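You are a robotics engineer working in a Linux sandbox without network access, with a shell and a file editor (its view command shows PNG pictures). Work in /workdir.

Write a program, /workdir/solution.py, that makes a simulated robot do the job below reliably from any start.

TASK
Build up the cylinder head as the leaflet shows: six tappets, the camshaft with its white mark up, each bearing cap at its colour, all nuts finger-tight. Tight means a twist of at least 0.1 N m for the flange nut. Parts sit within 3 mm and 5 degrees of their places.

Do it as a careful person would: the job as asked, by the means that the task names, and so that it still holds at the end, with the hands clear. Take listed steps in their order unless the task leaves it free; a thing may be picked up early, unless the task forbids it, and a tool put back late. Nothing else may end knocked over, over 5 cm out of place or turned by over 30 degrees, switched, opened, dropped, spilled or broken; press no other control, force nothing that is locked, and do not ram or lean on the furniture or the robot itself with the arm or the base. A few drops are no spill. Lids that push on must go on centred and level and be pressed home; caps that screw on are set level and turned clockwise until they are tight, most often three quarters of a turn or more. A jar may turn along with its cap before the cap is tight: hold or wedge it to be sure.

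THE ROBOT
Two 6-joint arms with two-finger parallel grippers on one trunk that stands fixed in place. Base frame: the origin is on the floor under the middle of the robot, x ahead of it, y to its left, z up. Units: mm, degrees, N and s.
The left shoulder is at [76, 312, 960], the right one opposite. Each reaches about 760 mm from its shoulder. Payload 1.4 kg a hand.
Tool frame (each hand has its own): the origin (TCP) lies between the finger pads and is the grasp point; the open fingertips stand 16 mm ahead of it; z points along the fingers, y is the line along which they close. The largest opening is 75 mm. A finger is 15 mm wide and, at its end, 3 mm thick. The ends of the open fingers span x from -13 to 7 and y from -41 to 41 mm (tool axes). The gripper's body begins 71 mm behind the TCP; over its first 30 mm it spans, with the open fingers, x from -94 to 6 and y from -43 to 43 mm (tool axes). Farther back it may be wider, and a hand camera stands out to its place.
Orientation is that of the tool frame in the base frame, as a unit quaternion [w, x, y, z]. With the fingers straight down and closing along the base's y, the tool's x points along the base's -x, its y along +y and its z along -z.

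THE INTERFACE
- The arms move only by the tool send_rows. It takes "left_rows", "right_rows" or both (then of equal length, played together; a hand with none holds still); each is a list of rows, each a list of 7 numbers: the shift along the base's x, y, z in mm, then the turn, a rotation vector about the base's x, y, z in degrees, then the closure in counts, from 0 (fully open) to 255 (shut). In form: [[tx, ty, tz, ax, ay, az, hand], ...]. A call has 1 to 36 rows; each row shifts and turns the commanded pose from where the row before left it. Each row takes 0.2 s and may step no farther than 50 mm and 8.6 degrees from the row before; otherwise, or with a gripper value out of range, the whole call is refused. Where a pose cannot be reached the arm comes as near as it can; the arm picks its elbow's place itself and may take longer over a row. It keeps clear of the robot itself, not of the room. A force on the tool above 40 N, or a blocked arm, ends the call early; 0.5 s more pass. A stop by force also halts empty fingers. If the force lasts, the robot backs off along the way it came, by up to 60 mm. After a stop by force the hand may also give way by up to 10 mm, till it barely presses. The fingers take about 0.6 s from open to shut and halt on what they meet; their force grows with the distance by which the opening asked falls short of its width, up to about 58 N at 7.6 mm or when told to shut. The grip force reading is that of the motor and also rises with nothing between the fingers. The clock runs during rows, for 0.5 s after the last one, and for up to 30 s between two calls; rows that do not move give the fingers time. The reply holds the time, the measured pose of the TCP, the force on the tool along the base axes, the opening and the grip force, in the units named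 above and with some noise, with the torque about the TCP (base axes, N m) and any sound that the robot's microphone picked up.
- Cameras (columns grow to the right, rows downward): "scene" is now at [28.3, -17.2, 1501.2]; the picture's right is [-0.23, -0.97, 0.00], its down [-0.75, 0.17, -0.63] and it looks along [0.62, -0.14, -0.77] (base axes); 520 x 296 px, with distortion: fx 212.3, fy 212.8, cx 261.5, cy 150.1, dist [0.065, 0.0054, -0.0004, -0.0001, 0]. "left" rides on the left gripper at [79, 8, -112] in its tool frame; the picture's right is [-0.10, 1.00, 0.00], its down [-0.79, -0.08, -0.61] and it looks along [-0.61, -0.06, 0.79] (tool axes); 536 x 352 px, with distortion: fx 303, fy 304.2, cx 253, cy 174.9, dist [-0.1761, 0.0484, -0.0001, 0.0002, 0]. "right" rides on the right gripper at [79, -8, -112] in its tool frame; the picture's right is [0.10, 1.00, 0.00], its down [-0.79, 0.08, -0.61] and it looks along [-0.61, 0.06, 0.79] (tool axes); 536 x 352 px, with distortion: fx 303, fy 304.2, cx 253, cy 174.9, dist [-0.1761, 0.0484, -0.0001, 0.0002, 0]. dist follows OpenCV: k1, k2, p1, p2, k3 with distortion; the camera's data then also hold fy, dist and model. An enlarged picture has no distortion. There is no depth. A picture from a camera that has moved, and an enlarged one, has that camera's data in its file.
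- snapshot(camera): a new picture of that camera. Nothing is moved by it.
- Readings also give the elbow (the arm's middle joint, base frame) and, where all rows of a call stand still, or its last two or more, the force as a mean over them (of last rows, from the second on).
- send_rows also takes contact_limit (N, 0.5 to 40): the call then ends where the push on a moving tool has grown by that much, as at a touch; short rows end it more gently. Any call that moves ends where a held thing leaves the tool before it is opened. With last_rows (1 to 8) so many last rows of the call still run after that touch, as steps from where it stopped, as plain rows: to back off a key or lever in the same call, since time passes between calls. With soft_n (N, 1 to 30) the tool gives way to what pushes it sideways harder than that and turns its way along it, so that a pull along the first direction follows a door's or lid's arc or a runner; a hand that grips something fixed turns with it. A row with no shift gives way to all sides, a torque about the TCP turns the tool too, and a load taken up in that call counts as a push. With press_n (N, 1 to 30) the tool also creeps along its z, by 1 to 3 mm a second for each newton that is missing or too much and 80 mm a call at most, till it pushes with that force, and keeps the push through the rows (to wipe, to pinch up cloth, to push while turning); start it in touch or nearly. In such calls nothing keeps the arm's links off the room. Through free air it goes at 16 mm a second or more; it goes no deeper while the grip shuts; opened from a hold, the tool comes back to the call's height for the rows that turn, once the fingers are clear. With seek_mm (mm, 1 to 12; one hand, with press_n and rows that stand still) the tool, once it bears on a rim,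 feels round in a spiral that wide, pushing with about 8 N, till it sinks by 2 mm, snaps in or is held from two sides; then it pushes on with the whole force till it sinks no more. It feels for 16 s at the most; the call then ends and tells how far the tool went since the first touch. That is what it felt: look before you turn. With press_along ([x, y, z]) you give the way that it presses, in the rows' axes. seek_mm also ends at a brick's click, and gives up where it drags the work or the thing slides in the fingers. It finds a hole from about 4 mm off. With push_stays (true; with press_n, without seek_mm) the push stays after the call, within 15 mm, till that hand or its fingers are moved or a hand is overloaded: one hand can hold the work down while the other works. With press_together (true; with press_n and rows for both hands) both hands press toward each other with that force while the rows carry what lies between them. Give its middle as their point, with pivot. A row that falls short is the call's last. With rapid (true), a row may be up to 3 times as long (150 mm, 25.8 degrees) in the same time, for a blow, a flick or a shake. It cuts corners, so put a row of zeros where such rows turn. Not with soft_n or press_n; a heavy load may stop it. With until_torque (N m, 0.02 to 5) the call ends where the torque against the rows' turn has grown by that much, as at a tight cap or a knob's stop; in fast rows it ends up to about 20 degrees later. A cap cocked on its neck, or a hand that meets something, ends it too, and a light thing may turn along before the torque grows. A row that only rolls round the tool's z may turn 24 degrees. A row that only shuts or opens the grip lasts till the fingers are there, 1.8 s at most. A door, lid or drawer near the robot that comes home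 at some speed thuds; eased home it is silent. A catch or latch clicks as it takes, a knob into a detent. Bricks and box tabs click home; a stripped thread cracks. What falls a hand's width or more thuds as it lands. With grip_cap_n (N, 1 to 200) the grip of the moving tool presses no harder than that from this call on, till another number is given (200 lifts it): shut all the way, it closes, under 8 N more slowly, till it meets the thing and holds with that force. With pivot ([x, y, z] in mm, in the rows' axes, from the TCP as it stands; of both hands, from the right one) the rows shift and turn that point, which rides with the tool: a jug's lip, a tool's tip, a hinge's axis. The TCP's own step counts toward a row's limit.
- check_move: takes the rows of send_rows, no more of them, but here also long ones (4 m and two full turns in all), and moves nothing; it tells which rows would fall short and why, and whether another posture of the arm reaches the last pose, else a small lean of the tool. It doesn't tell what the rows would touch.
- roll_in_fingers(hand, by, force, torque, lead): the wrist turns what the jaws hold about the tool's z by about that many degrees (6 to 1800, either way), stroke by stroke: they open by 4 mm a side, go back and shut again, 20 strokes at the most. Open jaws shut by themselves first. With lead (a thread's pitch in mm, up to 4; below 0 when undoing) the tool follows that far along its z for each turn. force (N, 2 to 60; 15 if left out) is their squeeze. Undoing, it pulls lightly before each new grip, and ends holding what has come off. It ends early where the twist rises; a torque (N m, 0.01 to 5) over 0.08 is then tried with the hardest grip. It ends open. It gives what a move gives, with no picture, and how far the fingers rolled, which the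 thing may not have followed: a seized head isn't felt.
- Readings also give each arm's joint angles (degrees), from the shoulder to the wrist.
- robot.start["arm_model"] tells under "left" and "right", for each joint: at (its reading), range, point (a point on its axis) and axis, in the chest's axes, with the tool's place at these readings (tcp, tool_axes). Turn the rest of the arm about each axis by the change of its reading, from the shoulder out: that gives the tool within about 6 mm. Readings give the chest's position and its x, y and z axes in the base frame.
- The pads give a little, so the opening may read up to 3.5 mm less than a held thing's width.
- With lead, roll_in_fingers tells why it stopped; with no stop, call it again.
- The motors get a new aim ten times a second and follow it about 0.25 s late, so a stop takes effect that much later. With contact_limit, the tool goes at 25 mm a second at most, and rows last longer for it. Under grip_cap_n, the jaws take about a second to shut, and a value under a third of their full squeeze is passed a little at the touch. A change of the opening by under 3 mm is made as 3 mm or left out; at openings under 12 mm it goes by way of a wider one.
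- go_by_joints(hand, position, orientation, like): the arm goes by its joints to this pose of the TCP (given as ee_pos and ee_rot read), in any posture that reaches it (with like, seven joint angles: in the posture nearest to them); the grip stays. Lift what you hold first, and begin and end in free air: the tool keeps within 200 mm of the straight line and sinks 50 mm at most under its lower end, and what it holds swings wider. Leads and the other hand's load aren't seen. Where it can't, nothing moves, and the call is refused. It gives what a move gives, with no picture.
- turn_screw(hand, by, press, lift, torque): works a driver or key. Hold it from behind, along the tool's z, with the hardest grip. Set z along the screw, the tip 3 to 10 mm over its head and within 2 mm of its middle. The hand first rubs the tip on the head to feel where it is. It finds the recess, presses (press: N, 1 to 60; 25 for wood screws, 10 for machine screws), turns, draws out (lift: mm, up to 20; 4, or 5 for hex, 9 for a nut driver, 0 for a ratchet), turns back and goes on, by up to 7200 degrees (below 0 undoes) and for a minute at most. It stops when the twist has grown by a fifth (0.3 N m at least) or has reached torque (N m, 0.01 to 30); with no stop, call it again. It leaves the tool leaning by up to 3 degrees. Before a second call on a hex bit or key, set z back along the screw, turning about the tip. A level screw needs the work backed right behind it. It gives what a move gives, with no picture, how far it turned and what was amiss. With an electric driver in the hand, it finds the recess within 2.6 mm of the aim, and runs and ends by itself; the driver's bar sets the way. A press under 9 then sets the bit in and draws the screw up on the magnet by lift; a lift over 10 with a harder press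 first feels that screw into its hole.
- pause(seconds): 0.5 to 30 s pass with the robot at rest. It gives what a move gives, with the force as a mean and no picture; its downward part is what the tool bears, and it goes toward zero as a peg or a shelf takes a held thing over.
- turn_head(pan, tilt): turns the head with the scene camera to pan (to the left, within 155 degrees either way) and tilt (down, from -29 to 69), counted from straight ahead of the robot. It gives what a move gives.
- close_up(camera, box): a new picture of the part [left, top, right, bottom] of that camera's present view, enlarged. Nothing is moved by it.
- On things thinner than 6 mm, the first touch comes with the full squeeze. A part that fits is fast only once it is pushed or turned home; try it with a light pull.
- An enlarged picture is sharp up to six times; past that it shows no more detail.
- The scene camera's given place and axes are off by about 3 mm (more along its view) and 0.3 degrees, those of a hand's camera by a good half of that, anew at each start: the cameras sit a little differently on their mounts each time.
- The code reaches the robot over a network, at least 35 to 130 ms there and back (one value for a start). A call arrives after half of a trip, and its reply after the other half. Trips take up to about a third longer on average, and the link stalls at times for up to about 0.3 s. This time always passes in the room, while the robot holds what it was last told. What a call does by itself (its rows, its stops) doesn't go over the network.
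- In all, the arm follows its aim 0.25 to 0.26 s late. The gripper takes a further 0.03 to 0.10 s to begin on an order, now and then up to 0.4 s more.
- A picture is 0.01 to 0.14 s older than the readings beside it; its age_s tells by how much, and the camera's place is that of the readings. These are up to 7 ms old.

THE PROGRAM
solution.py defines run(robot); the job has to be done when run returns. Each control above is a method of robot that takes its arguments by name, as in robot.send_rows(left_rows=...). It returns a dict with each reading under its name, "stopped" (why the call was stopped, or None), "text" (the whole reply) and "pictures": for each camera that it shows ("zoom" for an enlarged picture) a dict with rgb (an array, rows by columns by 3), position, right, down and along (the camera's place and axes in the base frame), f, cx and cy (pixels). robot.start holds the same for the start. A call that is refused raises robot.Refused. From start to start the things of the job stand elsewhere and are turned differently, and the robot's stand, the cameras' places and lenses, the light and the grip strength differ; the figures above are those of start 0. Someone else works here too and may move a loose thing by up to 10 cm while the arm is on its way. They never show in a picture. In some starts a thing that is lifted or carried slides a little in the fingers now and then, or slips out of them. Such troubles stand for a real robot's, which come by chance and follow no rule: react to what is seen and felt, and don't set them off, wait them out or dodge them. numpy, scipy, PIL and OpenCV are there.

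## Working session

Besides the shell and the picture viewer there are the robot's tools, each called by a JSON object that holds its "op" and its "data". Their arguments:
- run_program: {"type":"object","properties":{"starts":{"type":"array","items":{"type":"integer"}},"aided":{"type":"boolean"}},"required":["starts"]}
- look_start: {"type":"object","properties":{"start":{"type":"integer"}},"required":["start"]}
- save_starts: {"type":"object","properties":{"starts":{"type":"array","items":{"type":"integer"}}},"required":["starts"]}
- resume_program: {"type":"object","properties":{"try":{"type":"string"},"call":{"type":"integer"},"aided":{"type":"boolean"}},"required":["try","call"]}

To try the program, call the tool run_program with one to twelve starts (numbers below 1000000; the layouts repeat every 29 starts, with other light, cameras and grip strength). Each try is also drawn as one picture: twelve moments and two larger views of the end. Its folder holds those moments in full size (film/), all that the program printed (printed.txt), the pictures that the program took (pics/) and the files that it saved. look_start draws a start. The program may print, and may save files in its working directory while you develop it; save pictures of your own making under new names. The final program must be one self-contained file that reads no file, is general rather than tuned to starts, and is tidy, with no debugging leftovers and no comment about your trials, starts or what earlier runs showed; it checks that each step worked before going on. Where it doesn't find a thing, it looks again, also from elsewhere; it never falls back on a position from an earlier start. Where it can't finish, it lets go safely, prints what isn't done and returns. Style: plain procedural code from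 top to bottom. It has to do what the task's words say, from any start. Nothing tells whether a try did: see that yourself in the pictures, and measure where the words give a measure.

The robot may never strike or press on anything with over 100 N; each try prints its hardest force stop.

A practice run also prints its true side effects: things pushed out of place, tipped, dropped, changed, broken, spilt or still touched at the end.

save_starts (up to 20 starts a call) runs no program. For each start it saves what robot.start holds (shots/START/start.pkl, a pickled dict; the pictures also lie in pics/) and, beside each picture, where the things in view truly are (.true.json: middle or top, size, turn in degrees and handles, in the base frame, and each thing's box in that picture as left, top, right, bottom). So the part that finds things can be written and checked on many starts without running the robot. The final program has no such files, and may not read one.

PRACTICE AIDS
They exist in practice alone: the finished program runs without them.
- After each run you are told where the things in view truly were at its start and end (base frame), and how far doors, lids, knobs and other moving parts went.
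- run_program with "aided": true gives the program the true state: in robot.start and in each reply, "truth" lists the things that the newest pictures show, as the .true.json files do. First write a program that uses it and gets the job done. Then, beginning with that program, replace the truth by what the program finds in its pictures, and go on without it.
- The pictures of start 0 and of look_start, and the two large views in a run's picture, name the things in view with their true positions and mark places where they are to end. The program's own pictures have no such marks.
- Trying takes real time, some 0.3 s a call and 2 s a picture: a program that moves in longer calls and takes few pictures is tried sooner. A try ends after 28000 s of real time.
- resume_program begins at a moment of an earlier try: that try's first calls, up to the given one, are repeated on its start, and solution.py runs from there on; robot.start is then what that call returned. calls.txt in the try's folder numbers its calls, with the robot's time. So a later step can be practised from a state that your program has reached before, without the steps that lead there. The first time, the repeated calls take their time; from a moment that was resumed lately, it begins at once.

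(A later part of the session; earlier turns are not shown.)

```bash
cd /workdir && ls && wc -l src/* && cat mk.sh && cat py
```

```text
ba0.py
ba1.py
ba2.py
ba3.py
base.py
dev.py
devlib.py
dig.py
dv.py
ed.py
exp_0.py
exp_a.py
exp_b.py
exp_c.py
exp_d.py
exp_drop.py
exp_e.py
exp_f.py
exp_g.py
exp_h.py
exp_i.py
exp_j.py
exp_k.py
exp_l.py
exp_m.py
exp_n.py
exp_p.py
fric.py
geo.py
hooks.py
ik.py
kin.py
lg.py
lib.py
mk.sh
mont.py
pics
plot.py
py
runs
shots
solution.py
src
start0
summ.py
tmp
  192 src/1_kin.py
  190 src/2_move.py
  211 src/3_see.py
  212 src/4_models.py
   81 src/5_survey.py
  148 src/5b_parts.py
  222 src/6_plan.py
  181 src/7_handle.py
   81 src/8_nuts.py
  143 src/9_job.py
 1661 total
#!/bin/bash
# mk.sh [experiment.py]: builds lib.py (dev import) and solution.py
cd /workdir; cat src/[0-9]*.py > lib.py
if [ -n "$1" ]; then cat lib.py hooks.py $1 > solution.py; else cp lib.py solution.py; fi
python3 -c "import solution"
#!/bin/bash
# ./py script.py [args]: runs with /workdir on the path, output trimmed
cd /workdir; PYTHONPATH=$PYTHONPATH:/workdir python3 "$@" 2>&1 | cut -c1-260 | head -${N:-70}
```

```bash
cd /workdir && cat src/1_kin.py src/2_move.py
```

```text
"""Builds up the cylinder head: six tappets, the camshaft, three bearing caps, six nuts.

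Places are given in the head's frame: origin in the middle of its deck, z up, y toward
the red bearing. A pose is a 4x4 matrix. Units are mm and degrees.
"""
import itertools

import cv2
import numpy as np
from scipy.spatial.transform import Rotation

HANDS = {'left': 1, 'right': -1}
TABLE = -88.0
LOW = np.array([-148, -88, 22, -88, 2, -118.0])
HIGH = np.array([173, 118, 175, 88, 178, 118.0])
OPEN = 75.0

world = {}
arms = {hand: {} for hand in HANDS}


class Trouble(Exception):
    """A step did not work out."""


# ---------------------------------------------------------------- poses

def shift(x, y=None, z=None):
    T = np.eye(4)
    T[:3, 3] = x if y is None else (x, y, z)
    return T


def spin(axis, degrees):
    """Turn about a coordinate axis; an array of angles gives an array of poses."""
    a = np.radians(degrees)
    i, j = (axis + 1) % 3, (axis + 2) % 3
    T = np.zeros(np.shape(a) + (4, 4))
    T[..., axis, axis] = T[..., 3, 3] = 1
    T[..., i, i] = T[..., j, j] = np.cos(a)
    T[..., j, i] = np.sin(a)
    T[..., i, j] = -np.sin(a)
    return T


def pose(six):
    """Pose from a shift and a rotation vector."""
    T = shift(six[:3])
    T[:3, :3] = cv2.Rodrigues(np.radians(np.array(six[3:], float)))[0]
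    return T


def six(T):
    """Shift and rotation vector of a pose."""
    return np.r_[T[:3, 3], Rotation.from_matrix(T[:3, :3]).as_rotvec(degrees=True)]


def step_between(A, B):
    """Shift and turn from pose A to pose B, along the outer frame's axes."""
    return np.r_[B[:3, 3] - A[:3, 3], six(B @ inv(A))[3:]]


def inv(T):
    return np.linalg.inv(T)


def apply(T, points):
    return np.asarray(points, float) @ np.swapaxes(T[..., :3, :3], -1, -2) + (
        T[..., None, :3, 3] if np.ndim(points) > 1 else T[..., :3, 3])


def heading(T):
    return np.degrees(np.arctan2(T[1, 0], T[0, 0]))


def lean(T):
    """How far a pose's z axis is from upright."""
    return np.degrees(np.arccos(np.clip(T[..., 2, 2], -1, 1)))


def wrap(degrees, period=360):
    return (degrees + period / 2) % period - period / 2


def reach(azimuth, tilt):
    """Tool orientation: fingers down, then tilted toward the azimuth; they close level."""
    return spin(2, azimuth) @ spin(1, 180 - np.asarray(tilt, float))


# ---------------------------------------------------------------- kinematics

def frames(hand, q):
    """Poses of the six joints and the tool in the base frame."""
    s, q = HANDS[hand], np.asarray(q, float)
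    chain = (((60, 300 * s, 960), 2, -s * q[..., 0]), ((20, 0, 0), 1, q[..., 1]),
             ((0, 0, 264), 1, q[..., 2]), ((-60, 0, 245), 1, q[..., 3]),
             ((0, 0, 74), 0, s * (90 - q[..., 4])), ((0, 0, 35.3), 2, -s * q[..., 5]))
    T, out = np.eye(4), []
    for offset, axis, angle in chain:
        T = T @ shift(offset) @ spin(axis, angle)
        out.append(T)
    return np.stack(out + [T @ shift(44, 0, 131)], -3)


def forward(hand, q):
    return frames(hand, q)[..., 6, :, :]


def inverse(hand, T):
    """Joint angles for tool poses in the base frame; NaN where the arm is too short."""
    s = HANDS[hand]
    wrist = apply(T, (-44, 0, -166.3)) - (60, 300 * s, 960)
    yaw = np.degrees(np.arctan2(wrist[..., 1], wrist[..., 0]))
    M = spin(2, -yaw) @ T
    pitch = np.arctan2(M[..., 0, 2], M[..., 2, 2]) % (2 * np.pi)
    r = np.hypot(wrist[..., 0], wrist[..., 1]) - 20 - 74 * np.sin(pitch)
    z = wrist[..., 2] - 74 * np.cos(pitch)
    upper, fore, crank = 264, np.hypot(60, 245), np.arctan2(60, 245)
    with np.errstate(invalid='ignore'):
        bend = np.arccos((r * r + z * z - upper ** 2 - fore ** 2) / (2 * upper * fore))
    shoulder = np.arctan2(r, z) - np.arctan2(fore * np.sin(bend), upper + fore * np.cos(bend))
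    return np.degrees(np.stack([
        -s * np.radians(yaw), shoulder, bend + crank, pitch - shoulder - bend - crank,
        np.pi / 2 + s * np.arcsin(np.clip(M[..., 1, 2], -1, 1)),
        -s * np.arctan2(M[..., 1, 0], M[..., 1, 1])], -1))


def joint_axes(hand, F):
    s = HANDS[hand]
    return np.stack([sign * F[..., j, :3, axis] for j, (axis, sign) in
                     enumerate(((2, -s), (1, 1), (1, 1), (1, 1), (0, -s), (2, -s)))], -2)


def jacobian(hand, q, point=(0, 0, 0)):
    """Shift of a point of the tool, and the tool's turn, per degree of each joint."""
    F = frames(hand, q)
    axes = joint_axes(hand, F)
    return np.vstack([np.radians(np.cross(axes, apply(F[6], point) - F[:6, :3, 3]).T), axes.T])


def gravity_torques(hand, q, load):
    """Rough torque (N m) of the arm's weight and a load (kg) on each joint."""
    F = frames(hand, q)
    at = F[..., :3, 3]
    masses = (((at[..., 1, :] + at[..., 2, :]) / 2, 1.2, 1), ((at[..., 2, :] + at[..., 3, :]) / 2, 1.0, 2),
              (at[..., 4, :], 0.5, 3), (apply(F[..., 6, :, :], (-40, 0, -110)), 1.0, 5), (at[..., 6, :], load, 5))
    moment = sum(np.cross(centre[..., None, :] - at[..., :6, :], (0, 0, -0.00981 * kg))
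                 * (np.arange(6) <= last)[:, None] for centre, kg, last in masses)
    return (moment * joint_axes(hand, F)).sum(-1)


# ---------------------------------------------------------------- where the hand truly is
# The motors' readings are off. Each arm has a vector of errors, which every sight of
# the head refines: joint offsets, joint give per N m, the base's place, the camera's
# mount, and small joint offsets that hold only near the present posture.

ERROR_MEAN = np.r_[np.zeros(6), 0, 0.1, 0.16, 0.5, 0.5, 0.5, np.zeros(18)]
ERROR_SPREAD = np.r_[[2.0] * 6, 0.01, 0.05, 0.08, 0.25, 0.3, 0.3, [4] * 3, [0.4] * 3,
                     [0.4] * 3, [0.25] * 3, 0.06, 0.06, 0.08, 0.1, 0.1, 0.1]
LOCAL = slice(24, 30)


def joint_errors(hand, q, errors):
    return errors[:6] + errors[LOCAL] + errors[6:12] * gravity_torques(hand, q, arms[hand]['load'])


def base_pose(errors):
    return world['base'] @ shift(0, 0, 960) @ pose(errors[12:18]) @ shift(0, 0, -960)


def tool_pose(hand, q=None, errors=None):
    """True pose of the tool for these motor angles (the present ones if left out)."""
    q = arms[hand]['q'] if q is None else q
    errors = arms[hand]['errors'] if errors is None else errors
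    return base_pose(errors) @ forward(hand, q + joint_errors(hand, q, errors))


def camera_pose(hand, errors=None):
    errors = arms[hand]['errors'] if errors is None else errors
    return tool_pose(hand, None, errors) @ pose(errors[18:24]) @ arms[hand]['mount']


def joints_for(hand, T):
    """Motor angles that truly bring the tool to the pose (or poses) T."""
    errors = arms[hand]['errors']
    q = inverse(hand, inv(base_pose(errors)) @ T)
    return q - joint_errors(hand, q - joint_errors(hand, q, errors), errors)


def joint_room(q):
    """Degrees to the nearest joint limit; negative where there is no such posture."""
    return np.nan_to_num(np.minimum(q - LOW, HIGH - q).min(-1), nan=-99)


# ---------------------------------------------------------------- moving
# Each joint is a spring that sticks until its command leads it by a degree or so. All
# moves are therefore made in joint angles, with that lead added, and only then turned
# into rows. The smallest steps are made by short kicks, or by a shaking that dies away.

STIFFNESS = np.array([1.4, 1.4, 1.4, 0.175, 0.175, 0.175])
LEAD = np.array([0.3, 1.45, 0.6, 0.7, 0.65, 0.5])
KICK = np.array([0.75, 2.2, 1.2, 1.1, 1.2, 0.8])
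SHAKEN = np.array([True, False, False, False, True, True])
BACKLASH = np.array([0.15, 0, 0, 0, 0.12, 0.1])
HEAVY = 0.3


def read_pose(reply, hand):
    T = shift(reply[hand + '_ee_pos'])
    T[:3, :3] = Rotation.from_quat(np.roll(reply[hand + '_ee_rot'], -1)).as_matrix()
    return T


def note(reply):
    """Takes in a reply's readings. The tool's pose refines the coarser joint angles."""
    for hand, arm in arms.items():
        q = np.delete(reply[hand + '_joint angles'], 2)
        weight = np.array([1 / 0.08] * 3 + [1 / 0.06] * 3)
        A = np.vstack([jacobian(hand, q) * weight[:, None], np.eye(6) / 0.03])
        miss = step_between(forward(hand, q), read_pose(reply, hand)) * weight
        q = arm['read'] = q + np.linalg.lstsq(A, np.r_[miss, np.zeros(6)], rcond=None)[0]
        q = np.clip(arm.get('q', q), q - BACKLASH, q + BACKLASH)
        keep = np.ones(30)
        keep[LOCAL] = np.exp(-np.abs(q - arm.get('q', q)).sum() / 12)
        arm['errors'] = arm['errors'] * keep
        arm['doubt'] = arm['doubt'] * np.outer(keep, keep) + np.diag((1 - keep ** 2) * ERROR_SPREAD ** 2)
        arm.update(q=q, gap=reply[hand + '_finger_gap'], force=np.array(reply[hand + '_wrist_force']))
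    return reply


def hold(hand, part):
    arms[hand].update(part=part, load=KINDS[part['kind']]['kg'] if part else 0)


def rows_for(hand, start, commands):
    """Rows that take the commanded posture through (joint angles, opening) pairs."""
    rows = []
    for q, gap in commands:
        probe = forward(hand, np.linspace(start, q, 6))
        steps = np.array([step_between(a, b) for a, b in zip(probe, probe[1:])])
        longest = 5 * max(np.linalg.norm(steps[:, :3], axis=1).max() / 45, np.linalg.norm(steps[:, 3:], axis=1).max() / 8)
        poses = forward(hand, np.linspace(start, q, int(longest) + 2))
        closure = int(round(np.clip(255 * (1 - gap / OPEN), 0, 255)))
        rows += [[*map(float, step_between(a, b)), closure] for a, b in zip(poses, poses[1:])]
        start = q
    return rows


def send(hand, commands, **options):
    """Runs the commands, and makes sure that they ran out and that nothing was lost."""
    arm = arms[hand]
    rows = rows_for(hand, arm['aim'], commands)
    arm['aim'], arm['asked'] = commands[-1]
    for first in range(0, len(rows), 36):
        reply = note(world['robot'].send_rows(**{hand + '_rows': rows[first:first + 36]}, **options))
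        stop = reply['stopped'] or 'out of reach' * ('out of reach' in reply['text'])
        if stop:
            arm['aim'] = arm['read']
        part = arm['part']
        if part and ('left the tool' in stop or arm['gap'] < 0.6 * KINDS[part['kind']]['width']):
            hold(hand, None)
            raise Trouble('the %s has slipped out' % part['name'])
        if stop:
            raise Trouble('the %s arm did not get there: %s' % (hand, stop))


def lead_for(hand, q, force, point):
    """The lead with which the joints exert a force (N) at a point of the tool."""
    return np.degrees(jacobian(hand, q, point)[:3].T @ force) / 1000 / STIFFNESS


def resting(hand, q):
    """The command that holds a posture with no joint about to slip."""
    arm = arms[hand]
    return q + arm['lead'].mean(0) + lead_for(hand, q, (0, 0, 9.81 * arm['load']), arm['load_at'])


def follow(hand, path, gap=None, free=True, rest=1, regrip=None, **options):
    """Follows a path of motor angles; in free air it also learns each joint's lead.

    The fingers go to `regrip` before the arm starts, or to `gap` while it moves."""
    arm = arms[hand]
    if (joint_room(np.array(path)) < -3).any():
        raise Trouble('the %s arm cannot reach that far' % hand)
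    path = list(np.clip(path, LOW + 1, HIGH - 1))
    ways = np.diff([arm['q']] + list(path), axis=0)
    commands = [resting(hand, q) + np.clip(way / 0.05, -1, 1) * (arm['lead'][1] - arm['lead'][0]) / 2 for q, way in zip(path, ways)]
    gap = next(value for value in (regrip, gap, arm['asked']) if value is not None)
    commands += commands[-1:] * rest
    if arm['load'] > HEAVY:
        commands += [commands[-1], resting(hand, path[-1])]
    send(hand, [(q, gap) for q in [arm['aim']] * (regrip is not None) + commands], **options)
    for j in np.flatnonzero(np.abs(ways[-3:].sum(0)) > 1.5) if free else ():
        arm['lead'][int(ways[-1, j] > 0), j] += np.clip(0.3 * (path[-1][j] - arm['q'][j]), -0.25, 0.25)
    usual = np.array([-LEAD, LEAD])
    arm['lead'] = np.clip(arm['lead'], usual - 0.9 * LEAD, usual + 0.9 * LEAD)


def calm(hand):
    """Waits till an arm has stopped swinging."""
    arm = arms[hand]
    for _ in range(6):
        before = tool_pose(hand)
        send(hand, [(arm['aim'], arm['asked'])])
        if np.linalg.norm((tool_pose(hand) - before)[:3, 3]) < 0.6:
            return


def straight(start, end, stride):
    """Poses along the straight way to `end`, at most `stride` mm apart."""
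    step = step_between(start, end)
    n = int(max(np.linalg.norm(step[:3]), 6 * np.linalg.norm(step[3:])) / stride) + 1
    return np.array([shift(start[:3, 3]) @ pose(step * k / n) @ shift(-start[:3, 3]) @ start for k in range(1, n + 1)])


def line(hand, T, stride=20, **options):
    """Moves the tool along a straight line to the pose T."""
    follow(hand, list(joints_for(hand, straight(tool_pose(hand), T, stride))), **options)


def nudge(hand, change):
    """Turns the joints by small angles, and learns from how far they went."""
    arm = arms[hand]
    goal, way, side = arm['q'] + change, np.sign(change), (change > 0).astype(int)
    shaken = (change != 0) & SHAKEN
    kicked = (change != 0) & ~SHAKEN & (np.abs(change) < 0.7)
    commands = np.tile(resting(hand, goal - change * kicked), (17 if shaken.any() else 5, 1))
    commands[:4] += ~kicked * ~shaken * way * (arm['lead'][1] - arm['lead'][0]) / 2
    commands[0] += kicked * way * (arm['kick'][side, range(6)] + np.abs(change) / 0.42)
    for k, size in enumerate(np.linspace(1.8, 0.8, len(commands) - 1)):
        commands[k] += shaken * KICK * size * np.cos(np.radians(90 * k + np.array((0, 0, 0, 0, 0, 90))))
    send(hand, [(command, arm['asked']) for command in commands])
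    arm['q'] = np.where(shaken, arm['read'], arm['q'])
    arm['lead'] += (0.6 * shaken + 0.8 * (change == 0) * ~SHAKEN) * np.clip(goal - arm['q'], -0.4, 0.4)
    for j in np.flatnonzero(kicked):
        short = way[j] * (goal - arm['q'])[j]
        arm['kick'][side[j], j] = np.clip(arm['kick'][side[j], j] + 1.4 * short, 0.4 * KICK[j], 2 * KICK[j])


def miss_at(hand, T, point, glide):
    """What a point of the tool lacks to its place in pose T, and how the joints mend that.

    With `glide`, the height apart, it is what would be lacking after the shoulder alone
    had brought the point down."""
    miss = step_between(tool_pose(hand) @ shift(point), T @ shift(point))
    J = np.kron(np.eye(2), world['base'][:3, :3]) @ jacobian(hand, arms[hand]['q'], point)
    slide = np.eye(6) - glide * np.outer(J[:, 1] / J[2, 1] * (1, 1, 0, 1, 1, 1), (0, 0, 1, 0, 0, 0))
    return slide @ miss, slide @ J


def settle(hand, T, slack, point=(0, 0, 0), hover=0, tries=8):
    """Nudges as few joints as will do till the tool is at pose T, or hovers that high over it.

    `slack` is what is allowed along each axis and about each. Returns the miss in slacks."""
    jitter = np.array([0.07, 0.25, 0.5, 0.1, 0.07, 0.12])
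    slack = np.array(slack, float)
    for attempt in range(tries + 1):
        miss, J = miss_at(hand, T, point, hover > 0)
        miss, J = (miss + (0, 0, hover, 0, 0, 0)) / slack, J / slack[:, None]
        if np.linalg.norm(miss) < 1 or attempt == tries:
            return np.linalg.norm(miss)
        options = []
        for used in np.array(list(itertools.product((False, True), repeat=6)))[1:]:
            change = np.zeros(6)
            change[used] = np.linalg.lstsq(J[:, used], miss, rcond=None)[0]
            cost = ((J @ change - miss) ** 2).sum() + ((J * used * (jitter + 0.1 * np.abs(change))) ** 2).sum()
            options.append((cost, change))
        nudge(hand, min(options, key=lambda option: option[0])[1])


def go_by_joints(hand, q):
    """A move after which the commanded posture is known exactly."""
    T = forward(hand, q)
    note(world['robot'].go_by_joints(hand=hand, position=T[:3, 3].tolist(), like=np.insert(q, 2, 0).tolist(),
                                     orientation=np.roll(Rotation.from_matrix(T[:3, :3]).as_quat(), 1).tolist()))
    arms[hand]['aim'] = q


def set_fingers(hand, gap, force=None):
    options = {} if force is None else {'grip_cap_n': force}
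    send(hand, [(arms[hand]['aim'], gap)], **options)
    return arms[hand]['gap']
```

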